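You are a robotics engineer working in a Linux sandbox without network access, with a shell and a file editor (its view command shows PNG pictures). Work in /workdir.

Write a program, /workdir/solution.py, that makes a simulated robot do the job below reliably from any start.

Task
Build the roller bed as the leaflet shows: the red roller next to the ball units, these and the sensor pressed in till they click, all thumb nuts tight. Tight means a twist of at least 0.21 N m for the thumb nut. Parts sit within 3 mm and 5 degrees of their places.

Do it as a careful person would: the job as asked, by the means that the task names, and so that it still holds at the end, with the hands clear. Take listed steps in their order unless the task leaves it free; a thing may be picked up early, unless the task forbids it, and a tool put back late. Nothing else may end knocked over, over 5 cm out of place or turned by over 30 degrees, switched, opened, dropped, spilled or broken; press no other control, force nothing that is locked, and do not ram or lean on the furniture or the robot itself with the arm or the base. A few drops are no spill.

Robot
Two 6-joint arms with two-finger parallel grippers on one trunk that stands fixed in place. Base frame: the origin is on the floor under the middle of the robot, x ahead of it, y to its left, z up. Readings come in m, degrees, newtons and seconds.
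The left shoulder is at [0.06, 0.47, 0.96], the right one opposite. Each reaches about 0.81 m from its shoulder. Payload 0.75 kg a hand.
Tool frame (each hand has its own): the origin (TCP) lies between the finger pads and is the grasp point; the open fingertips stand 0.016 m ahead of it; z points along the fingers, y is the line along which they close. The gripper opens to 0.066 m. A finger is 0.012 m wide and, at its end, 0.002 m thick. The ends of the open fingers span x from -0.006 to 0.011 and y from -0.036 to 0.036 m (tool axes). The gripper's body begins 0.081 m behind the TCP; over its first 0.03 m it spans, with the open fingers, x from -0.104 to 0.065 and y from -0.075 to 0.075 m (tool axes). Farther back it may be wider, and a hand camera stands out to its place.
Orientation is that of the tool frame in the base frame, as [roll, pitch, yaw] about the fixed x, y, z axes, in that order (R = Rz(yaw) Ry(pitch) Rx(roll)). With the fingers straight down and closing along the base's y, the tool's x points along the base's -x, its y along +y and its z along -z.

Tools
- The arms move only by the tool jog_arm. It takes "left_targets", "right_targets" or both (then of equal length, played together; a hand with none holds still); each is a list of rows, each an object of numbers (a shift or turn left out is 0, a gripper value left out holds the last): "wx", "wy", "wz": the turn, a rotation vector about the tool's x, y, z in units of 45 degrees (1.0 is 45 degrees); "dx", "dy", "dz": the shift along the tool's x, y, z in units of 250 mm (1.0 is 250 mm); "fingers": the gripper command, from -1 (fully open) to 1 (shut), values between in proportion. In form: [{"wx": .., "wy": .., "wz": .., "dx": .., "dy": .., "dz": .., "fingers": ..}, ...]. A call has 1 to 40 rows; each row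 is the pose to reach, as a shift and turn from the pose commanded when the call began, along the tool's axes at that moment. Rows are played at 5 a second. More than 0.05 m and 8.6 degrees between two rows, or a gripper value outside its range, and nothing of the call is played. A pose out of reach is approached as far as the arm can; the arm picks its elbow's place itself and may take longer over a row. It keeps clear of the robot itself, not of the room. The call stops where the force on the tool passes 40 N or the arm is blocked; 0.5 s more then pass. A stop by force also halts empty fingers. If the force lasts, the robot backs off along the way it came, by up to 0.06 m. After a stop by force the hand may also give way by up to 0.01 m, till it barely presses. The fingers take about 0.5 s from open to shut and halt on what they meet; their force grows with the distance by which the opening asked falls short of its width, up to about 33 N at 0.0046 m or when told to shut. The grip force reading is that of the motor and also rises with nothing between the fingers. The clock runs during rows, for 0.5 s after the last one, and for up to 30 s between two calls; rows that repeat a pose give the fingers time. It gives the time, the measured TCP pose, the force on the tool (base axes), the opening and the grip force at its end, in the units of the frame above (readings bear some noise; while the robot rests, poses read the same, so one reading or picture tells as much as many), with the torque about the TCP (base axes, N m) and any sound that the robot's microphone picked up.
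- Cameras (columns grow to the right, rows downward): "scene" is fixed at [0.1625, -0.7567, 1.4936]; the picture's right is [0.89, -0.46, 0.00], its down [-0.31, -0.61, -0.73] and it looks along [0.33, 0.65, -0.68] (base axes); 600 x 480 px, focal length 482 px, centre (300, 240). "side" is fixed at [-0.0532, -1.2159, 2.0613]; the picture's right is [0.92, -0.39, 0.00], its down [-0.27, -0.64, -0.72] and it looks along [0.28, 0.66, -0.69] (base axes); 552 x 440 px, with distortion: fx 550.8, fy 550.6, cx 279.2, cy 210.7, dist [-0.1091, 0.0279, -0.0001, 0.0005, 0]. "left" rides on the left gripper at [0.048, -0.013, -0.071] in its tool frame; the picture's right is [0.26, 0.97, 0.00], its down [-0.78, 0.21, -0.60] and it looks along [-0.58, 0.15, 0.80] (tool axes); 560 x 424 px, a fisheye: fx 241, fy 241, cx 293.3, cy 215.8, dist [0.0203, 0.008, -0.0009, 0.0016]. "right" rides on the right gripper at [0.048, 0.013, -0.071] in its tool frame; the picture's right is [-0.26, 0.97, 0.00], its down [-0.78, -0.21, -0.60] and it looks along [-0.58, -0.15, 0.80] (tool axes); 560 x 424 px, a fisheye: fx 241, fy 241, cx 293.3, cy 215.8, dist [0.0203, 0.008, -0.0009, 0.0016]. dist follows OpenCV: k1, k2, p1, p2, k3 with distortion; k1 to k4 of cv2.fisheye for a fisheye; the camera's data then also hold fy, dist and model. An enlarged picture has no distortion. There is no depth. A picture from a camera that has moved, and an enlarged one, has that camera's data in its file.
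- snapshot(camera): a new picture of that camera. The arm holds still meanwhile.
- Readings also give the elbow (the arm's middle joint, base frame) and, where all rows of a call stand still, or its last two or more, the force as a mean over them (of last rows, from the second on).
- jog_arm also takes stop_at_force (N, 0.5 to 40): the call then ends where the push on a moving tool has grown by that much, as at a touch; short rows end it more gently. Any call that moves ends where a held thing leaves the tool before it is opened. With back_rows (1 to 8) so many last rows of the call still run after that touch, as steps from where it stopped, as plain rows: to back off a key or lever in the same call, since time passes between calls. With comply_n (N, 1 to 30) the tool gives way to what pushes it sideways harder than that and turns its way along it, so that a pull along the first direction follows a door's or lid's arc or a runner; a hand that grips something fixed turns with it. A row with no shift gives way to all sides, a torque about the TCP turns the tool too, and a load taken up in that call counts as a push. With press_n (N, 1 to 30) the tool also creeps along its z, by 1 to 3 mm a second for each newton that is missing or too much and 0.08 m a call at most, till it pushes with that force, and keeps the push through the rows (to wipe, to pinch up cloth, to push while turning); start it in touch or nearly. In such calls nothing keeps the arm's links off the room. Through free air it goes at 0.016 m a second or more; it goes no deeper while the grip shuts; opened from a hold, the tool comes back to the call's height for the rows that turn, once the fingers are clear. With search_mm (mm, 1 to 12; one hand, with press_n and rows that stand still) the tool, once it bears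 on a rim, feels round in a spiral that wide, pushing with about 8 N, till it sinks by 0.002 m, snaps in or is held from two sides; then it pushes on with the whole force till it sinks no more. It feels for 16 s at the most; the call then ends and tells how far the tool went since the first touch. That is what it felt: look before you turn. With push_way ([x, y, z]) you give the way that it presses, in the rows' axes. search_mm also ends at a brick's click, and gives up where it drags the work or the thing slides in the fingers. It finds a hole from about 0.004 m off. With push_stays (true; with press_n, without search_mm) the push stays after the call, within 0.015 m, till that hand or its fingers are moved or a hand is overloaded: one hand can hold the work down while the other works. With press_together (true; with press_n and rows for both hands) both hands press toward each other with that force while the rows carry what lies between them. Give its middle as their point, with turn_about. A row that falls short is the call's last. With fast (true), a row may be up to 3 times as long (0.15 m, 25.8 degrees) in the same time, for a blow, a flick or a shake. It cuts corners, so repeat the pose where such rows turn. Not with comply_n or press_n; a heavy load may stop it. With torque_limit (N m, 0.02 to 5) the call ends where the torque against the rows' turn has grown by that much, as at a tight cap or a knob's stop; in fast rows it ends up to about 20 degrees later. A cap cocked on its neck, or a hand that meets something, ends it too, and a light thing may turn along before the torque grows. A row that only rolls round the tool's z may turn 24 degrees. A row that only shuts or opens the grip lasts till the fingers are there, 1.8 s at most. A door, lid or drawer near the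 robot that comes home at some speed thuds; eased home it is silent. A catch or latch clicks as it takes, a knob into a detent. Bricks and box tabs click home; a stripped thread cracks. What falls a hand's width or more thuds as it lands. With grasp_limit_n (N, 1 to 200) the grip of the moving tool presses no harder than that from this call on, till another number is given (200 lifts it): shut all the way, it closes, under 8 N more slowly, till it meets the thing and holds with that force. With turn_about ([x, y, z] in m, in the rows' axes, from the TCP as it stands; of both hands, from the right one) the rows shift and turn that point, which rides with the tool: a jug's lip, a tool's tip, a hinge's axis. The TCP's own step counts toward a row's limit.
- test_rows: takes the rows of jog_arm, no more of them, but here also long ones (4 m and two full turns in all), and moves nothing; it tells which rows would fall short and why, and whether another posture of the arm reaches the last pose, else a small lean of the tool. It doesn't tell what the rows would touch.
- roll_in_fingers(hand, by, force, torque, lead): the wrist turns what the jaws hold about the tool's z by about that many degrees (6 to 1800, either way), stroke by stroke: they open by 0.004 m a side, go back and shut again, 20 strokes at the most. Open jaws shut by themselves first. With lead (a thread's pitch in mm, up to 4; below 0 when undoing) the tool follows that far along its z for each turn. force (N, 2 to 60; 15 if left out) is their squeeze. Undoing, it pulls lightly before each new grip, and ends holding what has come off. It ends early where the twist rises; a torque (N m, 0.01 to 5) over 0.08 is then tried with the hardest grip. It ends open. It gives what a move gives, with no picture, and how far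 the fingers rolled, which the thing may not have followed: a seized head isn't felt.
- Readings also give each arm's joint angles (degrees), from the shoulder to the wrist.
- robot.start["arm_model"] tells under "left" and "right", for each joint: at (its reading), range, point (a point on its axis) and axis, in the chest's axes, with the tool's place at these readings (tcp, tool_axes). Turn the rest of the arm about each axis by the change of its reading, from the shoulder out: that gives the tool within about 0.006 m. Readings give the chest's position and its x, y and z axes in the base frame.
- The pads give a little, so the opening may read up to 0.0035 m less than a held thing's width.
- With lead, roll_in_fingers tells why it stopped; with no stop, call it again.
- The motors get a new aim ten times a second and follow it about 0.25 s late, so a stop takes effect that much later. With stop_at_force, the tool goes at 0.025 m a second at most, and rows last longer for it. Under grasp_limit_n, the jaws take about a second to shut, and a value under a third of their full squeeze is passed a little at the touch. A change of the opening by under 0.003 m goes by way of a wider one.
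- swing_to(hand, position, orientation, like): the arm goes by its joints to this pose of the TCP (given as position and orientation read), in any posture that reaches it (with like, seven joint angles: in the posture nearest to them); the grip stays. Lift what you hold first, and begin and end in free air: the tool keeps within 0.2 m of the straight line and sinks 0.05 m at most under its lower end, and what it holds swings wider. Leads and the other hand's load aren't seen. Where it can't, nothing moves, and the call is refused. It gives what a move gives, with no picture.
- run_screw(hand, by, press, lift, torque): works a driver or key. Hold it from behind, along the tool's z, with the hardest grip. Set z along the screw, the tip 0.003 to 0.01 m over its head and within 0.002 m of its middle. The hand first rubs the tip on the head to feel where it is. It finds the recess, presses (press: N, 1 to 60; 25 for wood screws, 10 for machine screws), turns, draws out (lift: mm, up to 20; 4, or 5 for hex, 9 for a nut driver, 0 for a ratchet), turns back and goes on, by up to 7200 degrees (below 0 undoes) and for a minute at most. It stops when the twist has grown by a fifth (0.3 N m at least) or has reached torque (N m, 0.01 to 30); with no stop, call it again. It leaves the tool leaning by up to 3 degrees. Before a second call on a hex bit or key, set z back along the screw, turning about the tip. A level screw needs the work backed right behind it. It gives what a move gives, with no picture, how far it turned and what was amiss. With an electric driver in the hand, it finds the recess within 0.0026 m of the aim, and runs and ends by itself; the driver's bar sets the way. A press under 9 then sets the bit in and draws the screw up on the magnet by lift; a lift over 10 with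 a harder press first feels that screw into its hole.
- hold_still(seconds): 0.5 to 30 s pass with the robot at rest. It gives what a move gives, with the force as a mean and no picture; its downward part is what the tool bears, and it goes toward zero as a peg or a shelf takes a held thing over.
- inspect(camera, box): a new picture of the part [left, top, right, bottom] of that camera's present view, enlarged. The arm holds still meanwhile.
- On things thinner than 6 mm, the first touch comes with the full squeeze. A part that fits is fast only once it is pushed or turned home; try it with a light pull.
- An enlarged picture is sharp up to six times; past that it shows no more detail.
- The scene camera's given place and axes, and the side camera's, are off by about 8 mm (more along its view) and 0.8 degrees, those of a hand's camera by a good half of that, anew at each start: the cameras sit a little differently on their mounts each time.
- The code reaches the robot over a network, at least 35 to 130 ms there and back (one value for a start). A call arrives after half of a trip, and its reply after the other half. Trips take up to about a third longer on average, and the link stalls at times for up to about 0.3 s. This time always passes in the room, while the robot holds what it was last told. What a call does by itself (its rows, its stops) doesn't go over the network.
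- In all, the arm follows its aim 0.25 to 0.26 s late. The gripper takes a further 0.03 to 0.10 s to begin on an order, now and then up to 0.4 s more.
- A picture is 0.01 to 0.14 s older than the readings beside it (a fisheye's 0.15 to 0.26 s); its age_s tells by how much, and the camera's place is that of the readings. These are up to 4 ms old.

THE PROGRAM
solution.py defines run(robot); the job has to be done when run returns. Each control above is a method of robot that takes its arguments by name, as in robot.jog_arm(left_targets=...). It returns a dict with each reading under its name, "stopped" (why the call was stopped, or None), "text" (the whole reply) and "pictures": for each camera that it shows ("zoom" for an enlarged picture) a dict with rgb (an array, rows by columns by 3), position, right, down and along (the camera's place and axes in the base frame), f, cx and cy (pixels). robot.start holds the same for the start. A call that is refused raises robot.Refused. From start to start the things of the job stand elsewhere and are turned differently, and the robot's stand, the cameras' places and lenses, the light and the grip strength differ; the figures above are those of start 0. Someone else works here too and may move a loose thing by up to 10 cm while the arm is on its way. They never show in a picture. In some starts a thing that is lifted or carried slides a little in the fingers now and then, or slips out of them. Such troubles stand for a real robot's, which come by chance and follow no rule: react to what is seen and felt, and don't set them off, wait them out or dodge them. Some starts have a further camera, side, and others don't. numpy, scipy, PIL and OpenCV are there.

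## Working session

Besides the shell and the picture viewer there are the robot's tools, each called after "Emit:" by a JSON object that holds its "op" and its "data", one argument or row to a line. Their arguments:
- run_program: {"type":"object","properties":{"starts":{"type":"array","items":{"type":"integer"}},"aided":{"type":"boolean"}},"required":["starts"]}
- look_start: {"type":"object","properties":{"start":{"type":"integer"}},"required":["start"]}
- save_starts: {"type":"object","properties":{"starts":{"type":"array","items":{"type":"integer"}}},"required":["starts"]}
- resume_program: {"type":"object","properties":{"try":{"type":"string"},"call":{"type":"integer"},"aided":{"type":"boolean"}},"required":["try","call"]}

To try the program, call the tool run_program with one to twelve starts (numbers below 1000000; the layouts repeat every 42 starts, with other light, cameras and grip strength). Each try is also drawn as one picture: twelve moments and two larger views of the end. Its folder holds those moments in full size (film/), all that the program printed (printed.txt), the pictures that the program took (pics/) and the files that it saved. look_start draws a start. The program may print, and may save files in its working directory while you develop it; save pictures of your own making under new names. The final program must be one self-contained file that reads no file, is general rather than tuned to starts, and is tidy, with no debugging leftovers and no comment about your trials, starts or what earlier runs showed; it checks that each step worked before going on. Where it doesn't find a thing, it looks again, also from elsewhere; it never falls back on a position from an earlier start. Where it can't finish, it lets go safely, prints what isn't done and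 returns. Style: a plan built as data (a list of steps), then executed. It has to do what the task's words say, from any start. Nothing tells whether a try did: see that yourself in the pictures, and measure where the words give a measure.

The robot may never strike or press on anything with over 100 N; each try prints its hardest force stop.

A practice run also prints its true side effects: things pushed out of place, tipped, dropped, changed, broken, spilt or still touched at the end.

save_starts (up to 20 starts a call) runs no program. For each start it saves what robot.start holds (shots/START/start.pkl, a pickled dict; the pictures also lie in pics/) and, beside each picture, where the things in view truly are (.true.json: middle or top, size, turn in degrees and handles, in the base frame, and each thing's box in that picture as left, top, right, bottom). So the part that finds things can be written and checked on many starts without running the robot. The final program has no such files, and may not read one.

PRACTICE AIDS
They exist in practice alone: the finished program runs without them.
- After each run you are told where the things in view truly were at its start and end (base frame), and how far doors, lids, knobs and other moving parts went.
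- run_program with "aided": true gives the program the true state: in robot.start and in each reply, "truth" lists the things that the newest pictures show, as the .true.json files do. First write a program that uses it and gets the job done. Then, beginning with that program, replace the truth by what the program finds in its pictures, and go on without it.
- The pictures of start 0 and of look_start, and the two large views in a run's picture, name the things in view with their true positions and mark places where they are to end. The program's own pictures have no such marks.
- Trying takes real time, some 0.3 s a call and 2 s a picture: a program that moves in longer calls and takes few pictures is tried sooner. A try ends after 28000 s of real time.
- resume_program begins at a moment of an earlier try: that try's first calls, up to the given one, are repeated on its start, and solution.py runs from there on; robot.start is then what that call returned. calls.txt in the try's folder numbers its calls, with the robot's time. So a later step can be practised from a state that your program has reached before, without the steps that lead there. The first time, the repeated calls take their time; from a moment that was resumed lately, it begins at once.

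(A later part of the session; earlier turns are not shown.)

```bash
cd /workdir && wc -l src/* && cat src/a_base.py src/b_vision.py
```

```text
   106 src/a_base.py
   329 src/b_vision.py
   299 src/c_arm.py
   189 src/d_shapes.py
    90 src/e_calib.py
   195 src/f_cell.py
   366 src/g_sight.py
   183 src/h_plan.py
   445 src/i_skills.py
    64 src/j_main.py
  2266 total
"""Builds the roller bed: sensor, ball units, rollers, guide rails, thumb nuts."""
import collections
import contextlib
import copy
import functools
import itertools

import cv2
import numpy as np
from scipy.spatial.transform import Rotation

MM = 0.001
DEG = np.pi / 180
UP = np.array([0.0, 0.0, 1.0])
HANDS = ("left", "right")
BENCH = 0.74


# ---------------------------------------------------------------- geometry

def unit(v):
    return v / (np.linalg.norm(v, axis=-1, keepdims=True) + 1e-12)


def norm(v):
    return float(np.linalg.norm(v))


def level(v):
    return unit(np.array([v[0], v[1], 0.0]))


def heading(v):
    return float(np.arctan2(v[1], v[0]))


def wrap(angle, period=2 * np.pi):
    return (angle + period / 2) % period - period / 2


def rot_x(a):
    c, s = np.cos(a), np.sin(a)
    return np.array([[1.0, 0, 0], [0, c, -s], [0, s, c]])


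def rot_y(a):
    c, s = np.cos(a), np.sin(a)
    return np.array([[c, 0, s], [0, 1.0, 0], [-s, 0, c]])


def rot_z(a):
    c, s = np.cos(a), np.sin(a)
    return np.array([[c, -s, 0], [s, c, 0], [0, 0, 1.0]])


def rot(vector):
    return cv2.Rodrigues(np.asarray(vector, float))[0]


def rotvec(matrix):
    return Rotation.from_matrix(matrix[:3, :3]).as_rotvec()


def rot_between(a, b):
    axis = np.cross(a, b)
    return rot(unit(axis) * np.arctan2(norm(axis), a @ b))


def pose(position=(0, 0, 0), turn=None):
    T = np.eye(4)
    T[:3, 3] = position
    if turn is not None:
        T[:3, :3] = turn
    return T


def inv(T):
    return pose(-T[:3, :3].T @ T[:3, 3], T[:3, :3].T)


def apply(T, points):
    return np.asarray(points, float) @ T[:3, :3].T + T[:3, 3]


def shifted(T, by):
    return pose(T[:3, 3] + by, T[:3, :3])


def nudged(T, twist):
    """T shifted by twist[:3] and turned about its own origin by twist[3:]."""
    return pose(T[:3, 3] + twist[:3], rot(twist[3:]) @ T[:3, :3])


def twist_between(A, B):
    return np.r_[B[:3, 3] - A[:3, 3], rotvec(B[:3, :3] @ A[:3, :3].T)]


def turned_about(T, point, turn):
    return pose(point + turn @ (T[:3, 3] - point), turn @ T[:3, :3])


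def axes_from(z, y):
    x = unit(np.cross(y, z))
    return np.column_stack([x, np.cross(unit(z), x), unit(z)])


# ---------------------------------------------------------------- pictures

GREY, GREEN, BLUE, RED, YELLOW = range(5)
CHANNELS = np.array([[0.58, 0.58, 0.58], [-1.4, 2.8, -1.4], [1.2, 0.0, -1.2]])


class View:
    """A picture, its lens and the camera's pose (x right, y down, z along)."""

    def __init__(self, picture):
        self.rgb = np.ascontiguousarray(picture["rgb"], dtype=np.uint8)
        self.focal = np.array([picture["f"], picture.get("fy", picture["f"])], float)
        self.centre = np.array([picture["cx"], picture["cy"]], float) - 0.5
        self.model = picture.get("model")
        self.dist = picture.get("dist")
        axes = np.column_stack([picture[k] for k in ("right", "down", "along")])
        self.pose = pose(picture["position"], Rotation.from_matrix(axes).as_matrix())
        self.usable = np.ones(self.rgb.shape[:2], np.uint8)
        if self.model == "fisheye":
            self.usable[:] = 0
            cv2.circle(self.usable, tuple(int(c) for c in self.centre), int(1.12 * self.focal[0]), 1, -1)
        self._images, self._reduced = {}, {}

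    @property
    def position(self):
        return self.pose[:3, 3]

    def at_scale(self, point, scale):
        """The same view with fewer, quieter pixels: about so many for each mm at that point."""
        own = self.focal[0] * MM / max((point - self.position) @ self.pose[:3, 2], 0.03)
        if self.model == "fisheye":
            own = self.focal[0] * MM / norm(point - self.position)
        times = round(2 * own / scale) / 2
        if times <= 1:
            return self
        if times not in self._reduced:
            small = self._reduced[times] = copy.copy(self)
            size = tuple(int(n / times) for n in self.usable.shape[::-1])
            small.rgb = cv2.resize(self.rgb, size, interpolation=cv2.INTER_AREA)
            small.usable = cv2.resize(self.usable, size, interpolation=cv2.INTER_NEAREST)
            ratio = np.divide(size, self.usable.shape[::-1])
            small.focal, small.centre = self.focal * ratio, (self.centre + 0.5) * ratio - 0.5
            small._images, small._reduced = {}, {}
        return self._reduced[times]

    def paint(self, image, points, value):
        """Fills in the outline of a convex body."""
        outline = np.round(8 * np.clip(self.project(points), -3000, 3000)).astype(np.int32)
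        cv2.fillConvexPoly(image, cv2.convexHull(outline), value, shift=3)

    def _bent(self, r):
        if self.model == "fisheye":
            a = np.arctan(r)
            return a * np.polyval([*self.dist[::-1], 1.0], a * a)
        if self.model:
            r2 = np.minimum(r * r, 1.0)
            return r * (1 + self.dist[0] * r2 + self.dist[1] * r2 * r2)
        return r

    def project(self, points):
        local = (np.asarray(points) - self.position) @ self.pose[:3, :3]
        flat = local[..., :2] / np.maximum(local[..., 2:], 1e-3)
        if self.model:
            r = np.linalg.norm(flat, axis=-1, keepdims=True) + 1e-9
            flat = flat * self._bent(r) / r
        return flat * self.focal + self.centre

    def rays(self, pixels):
        flat = (np.asarray(pixels, float) - self.centre) / self.focal
        seen = np.linalg.norm(flat, axis=-1, keepdims=True) + 1e-9
        table = np.tan(np.linspace(0, 1.45, 600))
        flat = flat * np.interp(seen, self._bent(table), table) / seen
        return unit(np.concatenate([flat, np.ones_like(seen)], -1)) @ self.pose[:3, :3].T

    def on_plane(self, pixels, height):
        rays = self.rays(pixels)
        return self.position + rays * (height - self.position[2]) / np.minimum(rays[..., 2:], -1e-3)

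    def shows(self, pixels, border=3):
        h, w = self.usable.shape
        u, v = np.round(pixels[..., 0]).astype(int), np.round(pixels[..., 1]).astype(int)
        inside = (u >= border) & (v >= border) & (u < w - border) & (v < h - border)
        return inside & (self.usable[np.clip(v, 0, h - 1), np.clip(u, 0, w - 1)] > 0)

    @property
    def tints(self):
        """For each pixel, which of the colours that tell the things apart it has."""
        if "tints" not in self._images:
            light = np.log(cv2.GaussianBlur(self.rgb, (0, 0), 0.8).astype(np.float32) + 8)
            r, b = light[..., 0] - light[..., 1], light[..., 2] - light[..., 1]
            self._images["tints"] = np.select([b > 0.22, b < -0.8, r > 0.5, (r + b < -0.2) & (np.abs(b + 0.2) < 0.22)],
                                              [BLUE, YELLOW, RED, GREEN], GREY).astype(np.uint8)
        return self._images["tints"]

    def smooth(self, sigma):
        """The picture blurred, on a scale that makes shade and light count alike and brings out faint tints."""
        if sigma not in self._images:
            mixed = cv2.transform(20 * np.sqrt(self.rgb.astype(np.float32) + 15), CHANNELS)
            self._images[sigma] = cv2.GaussianBlur(mixed, (0, 0), sigma)
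        return self._images[sigma]

    def steps_across(self, pixels, normals, offsets, sigma=0.8):
        """Strength of the colour step at these offsets along each normal, averaged along the edge."""
        image = self.smooth(sigma)
        along = normals[:, ::-1] * [1.5 * sigma, -1.5 * sigma]
        line = pixels[:, None] + normals[:, None] * np.r_[offsets[0] - 1, offsets, offsets[-1] + 1][:, None]
        colour = sum(sample(image, line + k * along[:, None]) for k in (-1, 0, 1)) / 3
        return np.linalg.norm(colour[:, 2:] - colour[:, :-2], axis=-1)


def sample(image, pixels, how=cv2.INTER_LINEAR):
    pixels = pixels.astype(np.float32)
    return cv2.remap(image, pixels[..., 0], pixels[..., 1], how, borderMode=cv2.BORDER_REPLICATE)


def box_points(xs, ys, zs, spacing=14):
    """Points on the faces of a box given in mm."""
    axes = [np.linspace(a, b, 2 + int(abs(b - a) / spacing)) for a, b in (xs, ys, zs)]
    points = np.stack(np.meshgrid(*axes), -1).reshape(-1, 3)
    return points[((points == points.min(0)) | (points == points.max(0))).any(1)] * MM


class Shape:
    """Edges of a part, and the boxes and upright cylinders that can hide edges."""

    def __init__(self, spacing):
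        self.spacing = spacing * MM
        self.points, self.tangents = np.zeros((0, 3)), np.zeros((0, 3))
        self.boxes, self.cylinders, self.barrels, self.balls = [], [], [], []

    def _add(self, points, tangents):
        self.points = np.vstack([self.points, points])
        self.tangents = np.vstack([self.tangents, unit(tangents)])

    def _fractions(self, length, least=1):
        n = max(least, int(round(length / self.spacing)))
        return (np.arange(n)[:, None] + 0.5) / n

    def lines(self, *corners):
        corners = np.array(corners, float) * MM
        for a, b in zip(corners, corners[1:]):
            points = a + (b - a) * self._fractions(norm(b - a))
            self._add(points, np.tile(b - a, (len(points), 1)))

    def circle(self, r, z, x=0, y=0):
        a = 2 * np.pi * self._fractions(2 * np.pi * r * MM, 16)[:, 0]
        self._add(np.c_[x + r * np.cos(a), y + r * np.sin(a), z + 0 * a] * MM, np.c_[-np.sin(a), np.cos(a), 0 * a])

    def box(self, xs, ys, zs):
        self.boxes.append(np.sort(np.array([xs, ys, zs], float), axis=1).T * MM)

    def rectangle(self, xs, ys, z):
        self.lines(*[(xs[i], ys[j], z) for i, j in ((0, 0), (1, 0), (1, 1), (0, 1), (0, 0))])

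    def rounded(self, half_x, half_y, r, z):
        corners = [(np.sign(np.cos(middle)) * (half_x - r) + r * np.cos(a),
                    np.sign(np.sin(middle)) * (half_y - r) + r * np.sin(a), z)
                   for middle in np.arange(45, 360, 90) * DEG for a in middle + np.linspace(-45, 45, 4) * DEG]
        self.lines(*corners, corners[0])

    def cylinder(self, r, z0, z1, x=0, y=0, outline=True):
        self.cylinders.append(np.array([x, y, r, z0, z1]) * MM)
        if outline:
            self.barrels.append(self.cylinders[-1])

    def edges(self, eye):
        """Points and tangents of the fixed edges and of the outlines seen from eye."""
        points, tangents = [self.points], [self.tangents]
        for x, y, r, z0, z1 in self.barrels:
            away = np.hypot(eye[0] - x, eye[1] - y)
            if away > 1.5 * r:
                z = z0 + (z1 - z0) * self._fractions(z1 - z0, 4)[:, 0]
                for side in (-1, 1):
                    a = heading(eye[:2] - (x, y)) + side * np.arccos(r / away)
                    points.append(np.c_[0 * z + x + r * np.cos(a), 0 * z + y + r * np.sin(a), z])
                    tangents.append(np.tile(UP, (len(z), 1)))
        for z, r in self.balls:
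            sight = eye - z * UP
            a = np.linspace(0, 2 * np.pi, 24, endpoint=False)
            ring = np.c_[np.cos(a), np.sin(a), 0 * a] @ rot_between(UP, unit(sight)).T
            k = r / norm(sight)
            points.append(z * UP + r * (k * unit(sight) + np.sqrt(1 - k * k) * ring))
            tangents.append(np.cross(unit(sight), ring))
        return np.vstack(points), np.vstack(tangents)

    def hides(self, points, eye, grow=-0.3 * MM):
        """Which of the points have a solid between them and the eye."""
        way = eye - points
        way[np.abs(way) < 1e-9] = 1e-9
        hidden = np.zeros(len(points), bool)
        for low, high in self.boxes:
            a, b = (low - grow - points) / way, (high + grow - points) / way
            hidden |= np.maximum(np.minimum(a, b).max(1), 0) < np.minimum(np.maximum(a, b).min(1), 1)
        for x, y, r, z0, z1 in self.cylinders:
            flat = points[:, :2] - (x, y)
            square = (way[:, :2] ** 2).sum(1)
            mid = -(flat * way[:, :2]).sum(1) / square
            half = np.sqrt(np.maximum(mid ** 2 - ((flat ** 2).sum(1) - (r + grow) ** 2) / square, 0))
            a, b = (z0 - grow - points[:, 2]) / way[:, 2], (z1 + grow - points[:, 2]) / way[:, 2]
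            enter = np.maximum(np.maximum(np.minimum(a, b), mid - half), 0)
            hidden |= enter < np.minimum(np.minimum(np.maximum(a, b), mid + half), 1)
        return hidden

    def solids(self):
        """For each solid, points spread over its surface."""
        points = [box_points(*(np.transpose(box) / MM)) for box in self.boxes]
        for x, y, r, z0, z1 in self.cylinders:
            points.append(np.array([(x + r * np.cos(a), y + r * np.sin(a), z) for a in np.arange(16) * np.pi / 8
                                    for z in np.linspace(z0, z1, 2 + int((z1 - z0) / 0.015))]))
        return points

    def distance(self, points):
        """Distance of the points from the solids, negative inside."""
        best = np.full(len(points), np.inf)
        gaps = [np.maximum(low - points, points - high) for low, high in self.boxes]
        gaps += [np.c_[np.hypot(points[:, 0] - x, points[:, 1] - y) - r,
                       np.maximum(z0 - points[:, 2], points[:, 2] - z1)] for x, y, r, z0, z1 in self.cylinders]
        for gap in gaps:
            best = np.minimum(best, np.linalg.norm(np.maximum(gap, 0), axis=1) + np.minimum(gap.max(1), 0))
        return best


def visible_edges(view, shape, T, others=()):
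    """The edge points of a shape at pose T that the view shows: own, pixel and pixel normal."""
    eye = apply(inv(T), view.position)
    own, tangents = shape.edges(eye)
    points = apply(T, own)
    pixels = view.project(points)
    keep = np.flatnonzero(view.shows(pixels))
    keep = keep[~shape.hides(own[keep], eye)]
    for other, place in others:
        back = inv(place)
        keep = keep[~other.hides(apply(back, points[keep]), apply(back, view.position), 0.0)]
    sight = unit(points[keep] - view.position)
    tangents = tangents[keep] @ T[:3, :3].T
    along = unit(view.project(points[keep] + 1e-4 * tangents) - pixels[keep])
    across = np.abs((sight * tangents).sum(1)) < 0.97
    return own[keep][across], pixels[keep][across], (along[:, ::-1] * [1, -1])[across]


def edge_score(views, shape, T, others=(), reach=1):
    """How well the pictures bear out the shape's edges (0 to 1), and how many points were tried."""
    marks = []
    for view in views:
        _, pixels, normals = visible_edges(view, shape, T, others)
        if len(pixels):
            across = view.steps_across(pixels, normals, np.arange(-reach - 1, reach + 2))
            peaks = across[:, 1:-1] * (across[:, 1:-1] >= np.maximum(across[:, 2:], across[:, :-2]))
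            along = view.steps_across(pixels, normals[:, ::-1] * [1, -1], np.zeros(1))[:, 0]
            marks.append(np.clip((peaks.max(1) - 1.5 * along - 3) / 9, 0, 1))
    marks = np.concatenate(marks) if marks else np.zeros(0)
    return (float(marks.mean()) if len(marks) else 0.0), len(marks)


class Fit:
    """A pose found from edges; information is the inverse covariance of its twist."""

    def __init__(self, T, information, score, count):
        self.pose, self.information, self.score, self.count = T, information, score, count


def fit_edges(views, shape, guess, spread, reaches=(8, 5, 3, 2), others=(), start=None):
    """Draws the shape's edges onto colour steps. spread: the guess's six sigmas or its covariance."""
    spread = np.asarray(spread, float)
    prior = np.diag(spread ** -2) if spread.ndim == 1 else np.linalg.inv(spread)
    T, information = guess if start is None else start, np.zeros((6, 6))
    for reach in reaches:
        rows, places, strengths = [], [], []
        offsets = np.arange(-reach - 1, reach + 2)
        for view in views:
            own, pixels, normals = visible_edges(view, shape, T, others)
            if not len(own):
                continue
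            g = view.steps_across(pixels, normals, offsets)
            before, here, after = g[:, :-2], g[:, 1:-1], g[:, 2:]
            peak = (here >= before) & (here > after)
            places.append(offsets[1:-1] + peak * 0.5 * (after - before) / np.maximum(2 * here - before - after, 1e-3))
            strengths.append(peak * np.clip(here - 3, 0, None) / (here + 12))
            points = apply(T, own)
            slope = np.stack([((view.project(points + 1e-5 * e) - pixels) * normals).sum(1) / 1e-5
                              for e in np.eye(3)], 1)
            rows.append(np.c_[slope, np.cross(points - T[:3, 3], slope)])
        if not rows:
            break
        J, places, strengths = np.vstack(rows), np.vstack(places), np.vstack(strengths)
        step, drift = np.zeros(6), twist_between(guess, T)
        noise = 0.5 * (1 + len(J) / 60)
        for sigma in np.maximum(np.array([0.7, 0.55, 0.4, 0.3, 0.25]) * reach, 0.7):
            weight = strengths * np.exp(-0.5 * ((places - (J @ step)[:, None]) / sigma) ** 2)
            total = weight.sum(1)
            aim = (weight * places).sum(1) / (total + 1e-9)
            trust = total / (total + 0.25) / noise
            information = (J.T * trust) @ J
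            step = np.linalg.solve(information + prior, (J.T * trust) @ aim - prior @ drift)
        T = nudged(T, step)
    return Fit(T, information, *edge_score(views, shape, T, others))


def search_edges(view, shape, poses, shifts, blur=2.5):
    """For each pose, the shift at which most of its edges meet edges of like direction; best first."""
    image = view.smooth(0.8)
    gx, gy = cv2.Sobel(image, cv2.CV_32F, 1, 0) / 4, cv2.Sobel(image, cv2.CV_32F, 0, 1) / 4
    xx, xy, yy = (gx * gx).sum(2), (gx * gy).sum(2), (gy * gy).sum(2)
    strength = np.log(np.sqrt(xx + yy) + 4)
    strength = np.clip((strength - cv2.GaussianBlur(strength, (0, 0), 2) - 0.08) / 0.25, 0, 1) * view.usable
    angle = 0.5 * np.arctan2(2 * xy, xx - yy)
    maps = np.array([cv2.GaussianBlur(strength * np.square(np.square(np.square(np.cos(angle - a)))), (0, 0), blur)
                     for a in np.float32(np.arange(8) * np.pi / 8)])
    maps = np.pad((maps - 0.5 * np.roll(maps, 4, 0))[:, 1:-1, 1:-1], ((0, 0), (1, 1), (1, 1)))
    found = []
    for T in poses:
        eye = apply(inv(T), view.position)
        own, tangents = shape.edges(eye)
        keep = np.flatnonzero(~shape.hides(own, eye))
        keep = keep[::1 + len(keep) // 300]
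        points = apply(T, own[keep])
        along = view.project(points + 1e-4 * tangents[keep] @ T[:3, :3].T) - view.project(points)
        kind = np.round(np.arctan2(-along[:, 0], along[:, 1]) / np.pi * 8).astype(int) % 8
        pixels = np.clip(np.round(view.project(points + shifts[:, None])), 0, np.array(maps.shape[:0:-1]) - 1)
        marks = maps[kind, pixels[..., 1].astype(int), pixels[..., 0].astype(int)].mean(1)
        found.append((marks.max(), shifted(T, shifts[marks.argmax()])))
    return [T for _, T in sorted(found, key=lambda item: -item[0])]


def grid(half_x, half_y, step):
    return np.array([(x, y, 0) for x in np.arange(-half_x, half_x + 1e-9, step)
                     for y in np.arange(-half_y, half_y + 1e-9, step)])
```

```bash
cd /workdir && cat src/c_arm.py src/d_shapes.py
```

```text
# ---------------------------------------------------------------- arms

UPPER_ARM = np.array([0.05955, 0.0, 0.3])
FOREARM = 0.3
WRIST_TO_TCP = 0.1997
JOINT_LOW = np.array([-100, -100, 18, -170, 10, -173]) * DEG
JOINT_HIGH = np.array([170, 68.5, 170, 170, 123, 173]) * DEG
PLAY = np.array([0.14, 0.3, 0.42, 0.18, 0.25, 0.18]) * DEG   # how far friction keeps a joint behind its command
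LOADED_PLAY = np.array([0.0, 0.07, 0.0, 0.0, 0.0, 0.0]) * DEG
SAG = np.array([0.0, 0.15, 0.14, 0.0, 0.0, 0.0]) * DEG       # droop for each N m of the arm's own weight
STIFFNESS = np.array([78.0, 255, 227, 50, 120, 10.4])        # N m per radian
FULL_OPENING = 0.066
ROW_TIME = 0.2
LAST_RESORT = 30                                             # added to the cost of a pose that leaves little leeway
DOWN = rot_y(np.pi)
PAD = np.array([3.8, 0.0, 12.5]) * MM                        # where the fingertips pinch, in the tool frame


class Trouble(Exception):
    """A step did not work out."""


class Arm:
    """One arm. Its joint angles q are true ones: the readings plus the offsets found by calibration."""

    def __init__(self, robot, hand):
        self.robot, self.hand = robot, hand
        start = robot.start
        self.side = 1 if hand == "left" else -1
        self.signs = np.array([-self.side, 1, 1, -self.side, 1, -self.side])
        self.shoulder = np.round(np.add(start["chest position"], start["arm_model"][hand]["point"][1]), 3)
        self.offsets = np.zeros(6)
        self.drift = np.zeros(3)
        self.load, self.tip = 0.0, PAD
        self.heard_click = False
        self.take(start)
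        self.lens = View(start["pictures"][hand])
        self.mount = self.given_mount = inv(self.forward(self.read)) @ self.lens.pose
        self.command, self.anchored = self.forward(self.read), False

    def chain(self, q):
        """The tool's pose, and a point on and the direction of each joint's axis."""
        waist = rot_z(q[0])
        fore = waist @ rot_y(q[1] + q[2])
        wrist = fore @ rot_z(q[3]) @ rot_y(q[4])
        elbow = self.shoulder + waist @ rot_y(q[1]) @ UPPER_ARM
        centre = elbow + fore[:, 2] * FOREARM
        tool = pose(centre + wrist[:, 2] * WRIST_TO_TCP, wrist @ rot_z(q[5]))
        points = np.array([self.shoulder, self.shoulder, elbow, centre, centre, centre])
        return tool, points, np.array([UP, waist[:, 1], waist[:, 1], fore[:, 2], wrist[:, 1], wrist[:, 2]])

    def forward(self, q):
        return self.chain(q)[0]

    def jacobian(self, q, point=None):
        tool, points, axes = self.chain(q)
        return np.vstack([np.cross(axes, (tool[:3, 3] if point is None else point) - points).T, axes.T])

    def weight_torques(self, q):
        tool, points, axes = self.chain(q)
        torques = np.zeros(6)
        for mass, centre, n in ((0.8, 0.3 * points[1] + 0.7 * points[2], 2),
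                                (0.75, 0.4 * points[2] + 0.6 * points[3], 3),
                                (0.75, apply(tool, (-0.012, 0, -0.11)), 6)):
            lever = centre - points[:n]
            torques[:n] += 9.81 * mass * (lever[:, 0] * axes[:n, 1] - lever[:, 1] * axes[:n, 0])
        return torques

    def solve_all(self, poses):
        """The joint angles for each of many tool poses; not-a-number where one is out of reach."""
        x, y, z = (poses[:, :3, 3] - poses[:, :3, 2] * WRIST_TO_TCP - self.shoulder).T
        upper, crook = norm(UPPER_ARM), np.arctan2(UPPER_ARM[0], UPPER_ARM[2])
        cosine = np.clip((x * x + y * y + z * z - upper ** 2 - FOREARM ** 2) / (2 * upper * FOREARM), -1, 1)
        waist, bend = np.arctan2(y, x), np.arccos(cosine)
        lean = np.arctan2(np.hypot(x, y), z) - np.arctan2(FOREARM * np.sin(bend), upper + FOREARM * cosine)
        c, s, cf, sf = np.cos(waist), np.sin(waist), np.cos(lean + bend), np.sin(lean + bend)
        M = np.array([[c * cf, s * cf, -sf], [-s, c, 0 * c], [c * sf, s * sf, cf]]).transpose(2, 0, 1) @ poses[:, :3, :3]
        q = np.column_stack([waist, lean - crook, bend + crook, np.arctan2(M[:, 1, 2], M[:, 0, 2]),
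                             np.arccos(np.clip(M[:, 2, 2], -1, 1)), np.arctan2(M[:, 2, 1], -M[:, 2, 0])])
        q[np.any((q - self.offsets < JOINT_LOW) | (q - self.offsets > JOINT_HIGH), axis=1)] = np.nan
        return q

    def solve(self, T):
        q = self.solve_all(T[None])[0]
        return None if np.isnan(q[0]) else q

    def strain(self, poses):
        """How awkward each pose is for the arm; infinite where too little leeway is left."""
        q = self.solve_all(poses) / DEG
        with np.errstate(invalid="ignore"):
            excess = np.column_stack([(q[:, 1] - 57) / 9, (50 - q[:, 2]) / 20, (q[:, 2] - 140) / 20,
                                      (np.abs(q[:, 3]) - 100) / 55, (45 - q[:, 4]) / 25, (q[:, 4] - 100) / 16,
                                      (np.abs(q[:, 5]) - 125) / 40])
            cost = (np.maximum(excess, 0) ** 2).sum(1) + np.abs(q[:, 3]) / 250 + np.abs(q[:, 5]) / 400
            return np.where(excess.max(1) < 1.15, cost + LAST_RESORT * (excess.max(1) > 1), np.inf)

    def take(self, reply):
        """Notes a reply's readings; the pose read sharpens the rounded joint angles."""
        def reading(name):
            return reply[f"{self.hand}_{name}"]
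        rough = np.delete(reading("joint angles"), 2) * self.signs * DEG
        seen = pose(reading("position"), Rotation.from_euler("xyz", reading("orientation"), degrees=True).as_matrix())
        weights = np.repeat([6.0, 1.0], 3)
        A = np.vstack([self.jacobian(rough) * weights[:, None], np.eye(6)])
        gap = twist_between(self.forward(rough), seen) * weights
        self.read = rough + np.linalg.lstsq(A, np.r_[gap, np.zeros(6)], rcond=None)[0]
        self.opening = reading("opening")
        self.force = np.array(reply.get(f"{self.hand}_mean force", reading("wrist_force")), float)
        self.torque = np.array(reading("torque"), float)
        self.reply = reply
        self.heard_click |= "snap" in reply["text"]

    @property
    def q(self):
        return self.read + self.offsets

    @property
    def tool(self):
        return self.forward(self.q)

    def aim(self, q, push=None):
        """The command under which the joints rest at q free of friction, pushing with a wrench at the TCP."""
        wrench = np.r_[0, 0, self.load, 0, 0, 0] + (0 if push is None else push)
        return q - self.offsets - SAG * self.weight_torques(q) + self.jacobian(q).T @ wrench / STIFFNESS

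    def joints_for(self, T):
        q = self.solve(T)
        if q is None:
            dbg("unreachable", T[:3, 3], T[:3, 2], self.q / DEG)
            raise Trouble(f"a pose is out of the {self.hand} arm's reach")
        return q

    def along(self, path, opening=None, push=None, rest=1):
        """Commands that lead the joints along a path, ahead of their friction, and leave them relaxed."""
        commands, last, lead = [], self.q, np.zeros(6)
        for q in path:
            lead = np.clip(lead + (q - last) / (0.06 * DEG), -1, 1)
            commands.append((self.aim(q, push) + lead * (PLAY + LOADED_PLAY * abs(self.weight_torques(q))), opening))
            last = q
        return commands + [commands[-1]] * rest + [(self.aim(last, push), opening)] * (rest > 0)

    def line(self, T, steps, begin=None):
        """Joint angles along the straight way to a pose."""
        begin = self.tool if begin is None else begin
        way = twist_between(begin, T)
        return [self.joints_for(nudged(begin, way * k / steps)) for k in range(1, steps + 1)]

    def steps_to(self, T, speed):
        way = twist_between(self.tool, T)
        return int(max(norm(way[:3]) / (speed * ROW_TIME), norm(way[3:]) / (7 * DEG))) + 1

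    def miss(self, T):
        """How far the tip, the point of the hand or its load that matters, is from where this pose puts it."""
        return apply(T, self.tip) - apply(self.tool, self.tip)

    def anchor(self):
        """Makes the commanded pose known again after a stop. The hand has to be in free air."""
        if not self.anchored:
            self.swing(self.aim(self.q))

    def swing(self, joints):
        T = self.forward(joints)
        self.take(self.robot.swing_to(
            hand=self.hand, position=T[:3, 3].tolist(), like=np.insert(joints * self.signs / DEG, 2, 0).tolist(),
            orientation=Rotation.from_matrix(T[:3, :3]).as_euler("xyz", degrees=True).tolist()))
        self.anchored, self.drift = not self.reply["stopped"], np.zeros(3)
        self.command = T if self.anchored else self.forward(self.read)

    def look(self, at=None, radius=0.05):
        """A picture of the hand camera; with at, an enlarged one of that radius round that point."""
        camera = self.tool @ self.mount
        if at is None:
            picture = self.robot.snapshot(camera=self.hand)["pictures"][self.hand]
        else:
            self.lens.pose = camera
            half = np.clip(self.lens.focal[0] * np.arctan2(radius, norm(at - camera[:3, 3])), 45, 150)
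            size = np.array(self.lens.usable.shape[::-1])
            middle = np.clip(self.lens.project(at), half, size - half)
            box = [int(v) for v in np.r_[middle - half, middle + half]]
            picture = self.robot.inspect(camera=self.hand, box=box)["pictures"]["zoom"]
        view = View(picture)
        view.pose, view.read = camera, self.read
        for piece in finger_pieces(self.opening, 1.0):
            view.paint(view.usable, apply(self.tool, piece), 0)
        return view


def play(commands, **options):
    """Plays lists of (joint command, opening), one for each arm, as rows. Returns why it was stopped."""
    arms = list(commands)
    most = (25.5 if options.get("fast") else 8.55) * DEG
    rows, last = [], [arm.command for arm in arms]
    for stage in zip(*commands.values()):
        goals = [shifted(arm.forward(joints), arm.drift) for arm, (joints, _) in zip(arms, stage)]
        ways = [twist_between(a, b) for a, b in zip(last, goals)]
        n = int(max(max(norm(way[:3]) / 0.048, norm(way[3:]) / (0.96 * most)) for way in ways)) + 1
        rows += [[(nudged(a, way * k / n), opening) for a, way, (_, opening) in zip(last, ways, stage)]
                 for k in range(1, n + 1)]
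        last = goals
    while rows:
        moves = np.array([[twist_between(np.eye(4), inv(arm.command) @ goal) for arm, (goal, _) in zip(arms, row)]
                          for row in rows[:40]])
        jumps = np.linalg.norm(np.diff(moves[:, :, 3:], axis=0), axis=2).max(1, initial=0) > most
        count = 1 + int(np.argmax(np.r_[jumps, True]))
        targets = {f"{arm.hand}_targets": [as_row(moves[k, i], rows[k][i][1]) for k in range(count)]
                   for i, arm in enumerate(arms)}
        reply = arms[0].robot.jog_arm(**targets, **options)
        for arm, (goal, _) in zip(arms, rows[count - 1]):
            arm.take(reply)
            arm.command = goal
            if reply["stopped"]:
                arm.command, arm.drift, arm.anchored = arm.forward(arm.read), np.zeros(3), False
        if reply["stopped"]:
            return reply["stopped"]
        rows = rows[count:]
    return None


def as_row(move, opening):
    row = dict(zip(("dx", "dy", "dz", "wx", "wy", "wz"), np.r_[move[:3] / 0.25, move[3:] / (45 * DEG)].tolist()))
    if opening is not None:
        row["fingers"] = float(np.clip(1 - 2 * opening / FULL_OPENING, -1, 1))
    return row


def move(commands, **options):
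    stopped = play(commands, **options)
    if stopped:
        raise Trouble(stopped)


def glide(goals, speed=0.05, opening=None, push=None, rest=2):
    """Moves each tool straight to its goal."""
    steps = max(arm.steps_to(T, speed) for arm, T in goals.items())
    move({arm: arm.along(arm.line(T, steps), opening, push, rest) for arm, T in goals.items()})


def set_fingers(arms, opening, rows=3, **options):
    move({arm: [(arm.aim(arm.q), opening)] * rows for arm in arms}, **options)


def settle(goals, across=0.6 * MM, upward=1.5 * MM, tries=6):
    """Corrects arms in free air till each tip is read that near its goal."""
    for _ in range(tries):
        commands = {}
        for arm, T in goals.items():
            miss = arm.miss(T)
            if norm(miss[:2]) > across or abs(miss[2]) > upward:
                arm.drift = np.clip(arm.drift + 0.3 * miss, -4 * MM, 4 * MM)
                commands[arm] = arm.along([arm.joints_for(T)], rest=2)
        if not commands:
            break
        move(commands)


def hull_points(corners, n=6):
    """Points on all lines between the corners of a convex body, in metres."""
    corners = np.array(corners, float) * MM
    i, j = np.triu_indices(len(corners), 1)
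    return (corners[i] + (corners[j] - corners[i]) * np.linspace(0, 1, n)[:, None, None]).reshape(-1, 3)


# A finger's sections from the tip back, in mm of the tool frame: z, x from and to, y beyond half the opening.
FINGER = [(16, -1.1, 8.7, 0.1, 1.9), (-5, -8.7, 13, 2.2, 10.8), (-25, -16, 17, 4.2, 19.7),
          (-42, -22.3, 21, 6, 24), (-50, -26, 28, 6.5, 25), (-60, -26, 28, 6.5, 25), (-81, -22, 18, 7, 26)]


def finger_pieces(opening, grow=0.0):
    return [hull_points([(x, side * (opening / MM / 2 + y), z + grow) for z, x0, x1, y0, y1 in pair
                         for x in (x0 - grow, x1 + grow) for y in (y0 - grow, y1 + grow)], 4)
            for side in (-1, 1) for pair in zip(FINGER, FINGER[1:])]


def finger_outline(opening):
    shape = Shape(2)
    for side in (-1, 1):
        inner = [(x0, side * (opening / MM / 2 + y0), z) for z, x0, _, y0, _ in FINGER[:4]]
        outer = [(x1, side * (opening / MM / 2 + y1), z) for z, _, x1, _, y1 in FINGER[:3]]
        shape.lines((outer[0][0], *inner[0][1:]), *inner)
        shape.lines(*outer)
    return shape


@functools.lru_cache(maxsize=None)
def hand_points(opening_mm):
    """Points on the hand in the tool frame, and the berth that each is given."""
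    table = np.array(FINGER[::-1])
    fingers = []
    for z in np.r_[16:-14:-3, -14:-82:-8]:
        x0, x1, y0, y1 = (np.interp(z, table[:, 0], table[:, k]) for k in range(1, 5))
        fingers += [(x, side * (opening_mm / 2 + y), z) for x in np.linspace(x0, x1, 3 if z > 5 else 5)
                    for y in (y0, y1) for side in (-1, 1)]
    body = np.vstack([box_points((-30, 25), (-75, 75), (-110, -81), 20), box_points((40, 65), (-27, 27), (-92, -66)),
                      box_points((-115, 20), (-22, 22), (-150, -100), 25),
                      box_points((-35, 35), (-35, 35), (-235, -150), 40)])
    fingers = np.array(fingers) * MM
    return np.vstack([fingers, body]), np.r_[0.03 * (0.016 - fingers[:, 2]), np.full(len(body), 3 * MM)]


# ---------------------------------------------------------------- the parts (mm; the frame's x points at its block)

SLOTS = [84, 32, -20, -72, -124]
STUD_X, STUD_Y, STUD_TOP = 150, 72, 72
WALL_TOP, BLOCK_TOP, HOLE_X, HOLE_Y = 45, 34, 140, 36
STEM, AXLE_HEIGHT, RAIL_HEIGHT = 10, 38, 14
NUT_SEAT, THREAD, LOBES = WALL_TOP + RAIL_HEIGHT, 6, 8


def frame_shape():
    shape = Shape(5)
    shape.box((-180, 180), (-95, 95), (0, 6))
    shape.rectangle((-180, 180), (-95, 95), 6)
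    shape.box((112, 168), (-61, 61), (6, BLOCK_TOP))
    for x in (112, 168):
        for z in (6, BLOCK_TOP):
            shape.lines((x, -61, z), (x, 61, z))
    ends = [-170] + [x + side * 4.5 for x in SLOTS[::-1] for side in (-1, 1)] + [170]
    for side in (-1, 1):
        ys = (side * 61, side * 83)
        shape.box((-170, 170), ys, (6, BLOCK_TOP))
        shape.rectangle((-170, 170), ys, 6)
        for x in (-170, 170):
            for y in ys:
                shape.lines((x, y, 6), (x, y, BLOCK_TOP))
        for a, b in zip(ends[::2], ends[1::2]):
            shape.box((a, b), ys, (BLOCK_TOP - 1, WALL_TOP - 1.8))
            shape.box((a + 1.7, b - 1.7), ys, (BLOCK_TOP, WALL_TOP))
            shape.rectangle((a + 1.7, b - 1.7), ys, WALL_TOP)
            for x in (a, b):
                shape.lines((x, ys[0], BLOCK_TOP), (x, ys[0], WALL_TOP - 1.8), (x, ys[1], WALL_TOP - 1.8),
                            (x, ys[1], BLOCK_TOP))
        for x in SLOTS:
            shape.rectangle((x - 4.5, x + 4.5), ys, BLOCK_TOP)
        for x in (-STUD_X, STUD_X):
            shape.cylinder(2.7, WALL_TOP, STUD_TOP, x, side * STUD_Y)
            shape.circle(2.2, STUD_TOP, x, side * STUD_Y)
    shape.spacing = 1.5 * MM
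    for y, r in ((-HOLE_Y, 9.2), (0, 6.1), (HOLE_Y, 9.2)):
        shape.circle(r, BLOCK_TOP, HOLE_X, y)
    return shape


def nut_shape():
    shape = Shape(1.2)
    a = np.linspace(0, 2 * np.pi, 65)
    r = 13.13 + 0.87 * np.cos(LOBES * a)
    for z in (4.25, 17):
        shape.lines(*np.c_[r * np.cos(a), r * np.sin(a), z + 0 * a])
    shape.cylinder(13.1, 4.25, 17, outline=False)
    shape.cylinder(8.6, 0, 4.25)
    for r, z in ((3.3, 17), (3.3, 0), (8.6, 0.4), (8.6, 4.2)):
        shape.circle(r, z)
    return shape


def sensor_shape():
    shape = Shape(1.2)
    shape.cylinder(9, 10, 25.3)
    shape.cylinder(6, 0, 10)
    for r, z in ((5, 0), (6, 9.95), (9, 10), (9, 25.3), (8.1, 26.1), (4.95, 26.4)):
        shape.circle(r, z)
    return shape


def ball_unit_shape():
    shape = Shape(1.2)
    shape.cylinder(12, 10, 19.85)
    shape.cylinder(9, 1, 10)
    for r, z0, z1 in ((8, 0, 1), (7.85, 19.85, 22.6), (5, 22.6, 28.6)):
        shape.cylinder(r, z0, z1, outline=False)
    for r, z in ((8, 0), (9, 9.95), (12, 10), (12, 19.85), (7.85, 22.6)):
        shape.circle(r, z)
    shape.balls.append((22.3 * MM, 7.7 * MM))
    return shape


def roller_shape():
    shape = Shape(2.5)
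    shape.cylinder(16, -59.2, 59.2)
    for side in (-1, 1):
        shape.cylinder(3.8, *sorted((side * 59.2, side * 75.3)))
        for r, z in ((16, 59.2), (14.4, 60.2), (3.8, 60.6), (3, 76)):
            shape.circle(r, side * z)
    return shape


def rail_shape():
    shape = Shape(3)
    shape.box((-162, 162), (-10, 10), (0, 14))
    shape.box((-165, 165), (-7, 7), (0, 14))
    for z in (0.2, 13.8):
        shape.rounded(165, 10, 4, z)
    for x in (-STUD_X, STUD_X):
        shape.circle(3.5, 14, x)
    return shape


def board_shape():
    shape = Shape(5)
    shape.box((-101, 101), (-70, 70), (0, 16))
    shape.box((-105, 105), (-66, 66), (0, 16))
    for z in (0, 16):
        shape.rounded(105, 70, 8, z)
    for x, r in ((-60, 10), (0, 7), (60, 10)):
        shape.circle(r, 16, x, 35)
    return shape


def rest_shape():
    shape = Shape(5)
    shape.box((-122.5, 122.5), (-65, 65), (0, 5))
    shape.rounded(122.5, 65, 8, 5)
    for side in (-1, 1):
        for x in np.arange(-125, 126, 50):
            shape.box(np.clip((x - 12, x + 12), -117, 117), (side * 38, side * 50), (5, 11))
    return shape


def leaflet_shape():
    """The origin is the middle of its front foot; x points to its back."""
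    shape = Shape(8)
    shape.lines((0, -210, 1), (0, 210, 1), (125, 210, 265), (125, -210, 265), (0, -210, 1))
    for k in range(12):
        shape.box((125 * (k + 1) / 12, 193), (-210, 210), (265 * k / 12, 265 * (k + 1) / 12))
    return shape


def backdrop_shape():
    """The wall behind the bench with its bins, from the middle of the frame and with a margin."""
    shape = Shape(8)
    shape.box((380, 420), (-900, 900), (0, 700))
    shape.box((260, 420), (-900, 900), (180, 700))
    return shape


def deck_shape():
    """The deck that the arms stand on, from the robot's origin and with a margin."""
    shape = Shape(8)
    shape.box((60, 183), (-620, 620), (700, 838))
    return shape


class Kind:
    """A sort of thing: its shape, how many there are, the colour and width of its first solid, and its weight."""

    def __init__(self, name, shape, count=1, colour=GREY, width=0.0, weight=0.0):
        self.name, self.shape, self.count, self.colour = name, shape, count, colour
        self.width, self.weight = width * MM, weight
        self.solids = shape.solids()
        self.skin = np.vstack(self.solids)
        self.low, self.high = self.skin.min(0), self.skin.max(0)
        self.middle = (self.low + self.high) / 2
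        self.radius = float(np.linalg.norm(self.skin - self.middle, axis=1).max())


FRAME = Kind("frame", frame_shape())
BOARD = Kind("board", board_shape())
REST = Kind("roller rest", rest_shape())
LEAFLET = Kind("leaflet", leaflet_shape())
BACKDROP = Kind("backdrop", backdrop_shape())
DECK = Kind("deck", deck_shape())
SENSOR = Kind("sensor", sensor_shape(), 1, YELLOW, 18, 0.2)
BALL_UNIT = Kind("ball unit", ball_unit_shape(), 2, GREY, 24, 0.5)
NUT = Kind("thumb nut", nut_shape(), 4, BLUE, 27, 0.2)
RED_ROLLER = Kind("red roller", roller_shape(), 1, RED, 31.5, 1.5)
STEEL_ROLLER = Kind("steel roller", RED_ROLLER.shape, 4, GREY, 31.5, 1.5)
RAIL = Kind("guide rail", rail_shape(), 2, GREY, 20, 1.0)
PEGS, ROLLERS = (SENSOR, BALL_UNIT), (RED_ROLLER, STEEL_ROLLER)
SMALL = (NUT, *PEGS)


class Thing:
    def __init__(self, kind, T):
        self.kind, self.pose, self.built_in, self.tries = kind, T, False, 0

    @property
    def middle(self):
        return apply(self.pose, self.kind.middle)

    def distance(self, points, within=0.03):
        """The points' distances from the thing, as far as they are under the given one."""
        own, distances = apply(inv(self.pose), points), np.full(len(points), within)
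        near = np.all((own > self.kind.low - within) & (own < self.kind.high + within), axis=1)
        if near.any():
            distances[near] = np.minimum(self.kind.shape.distance(own[near]), within)
        return distances
```

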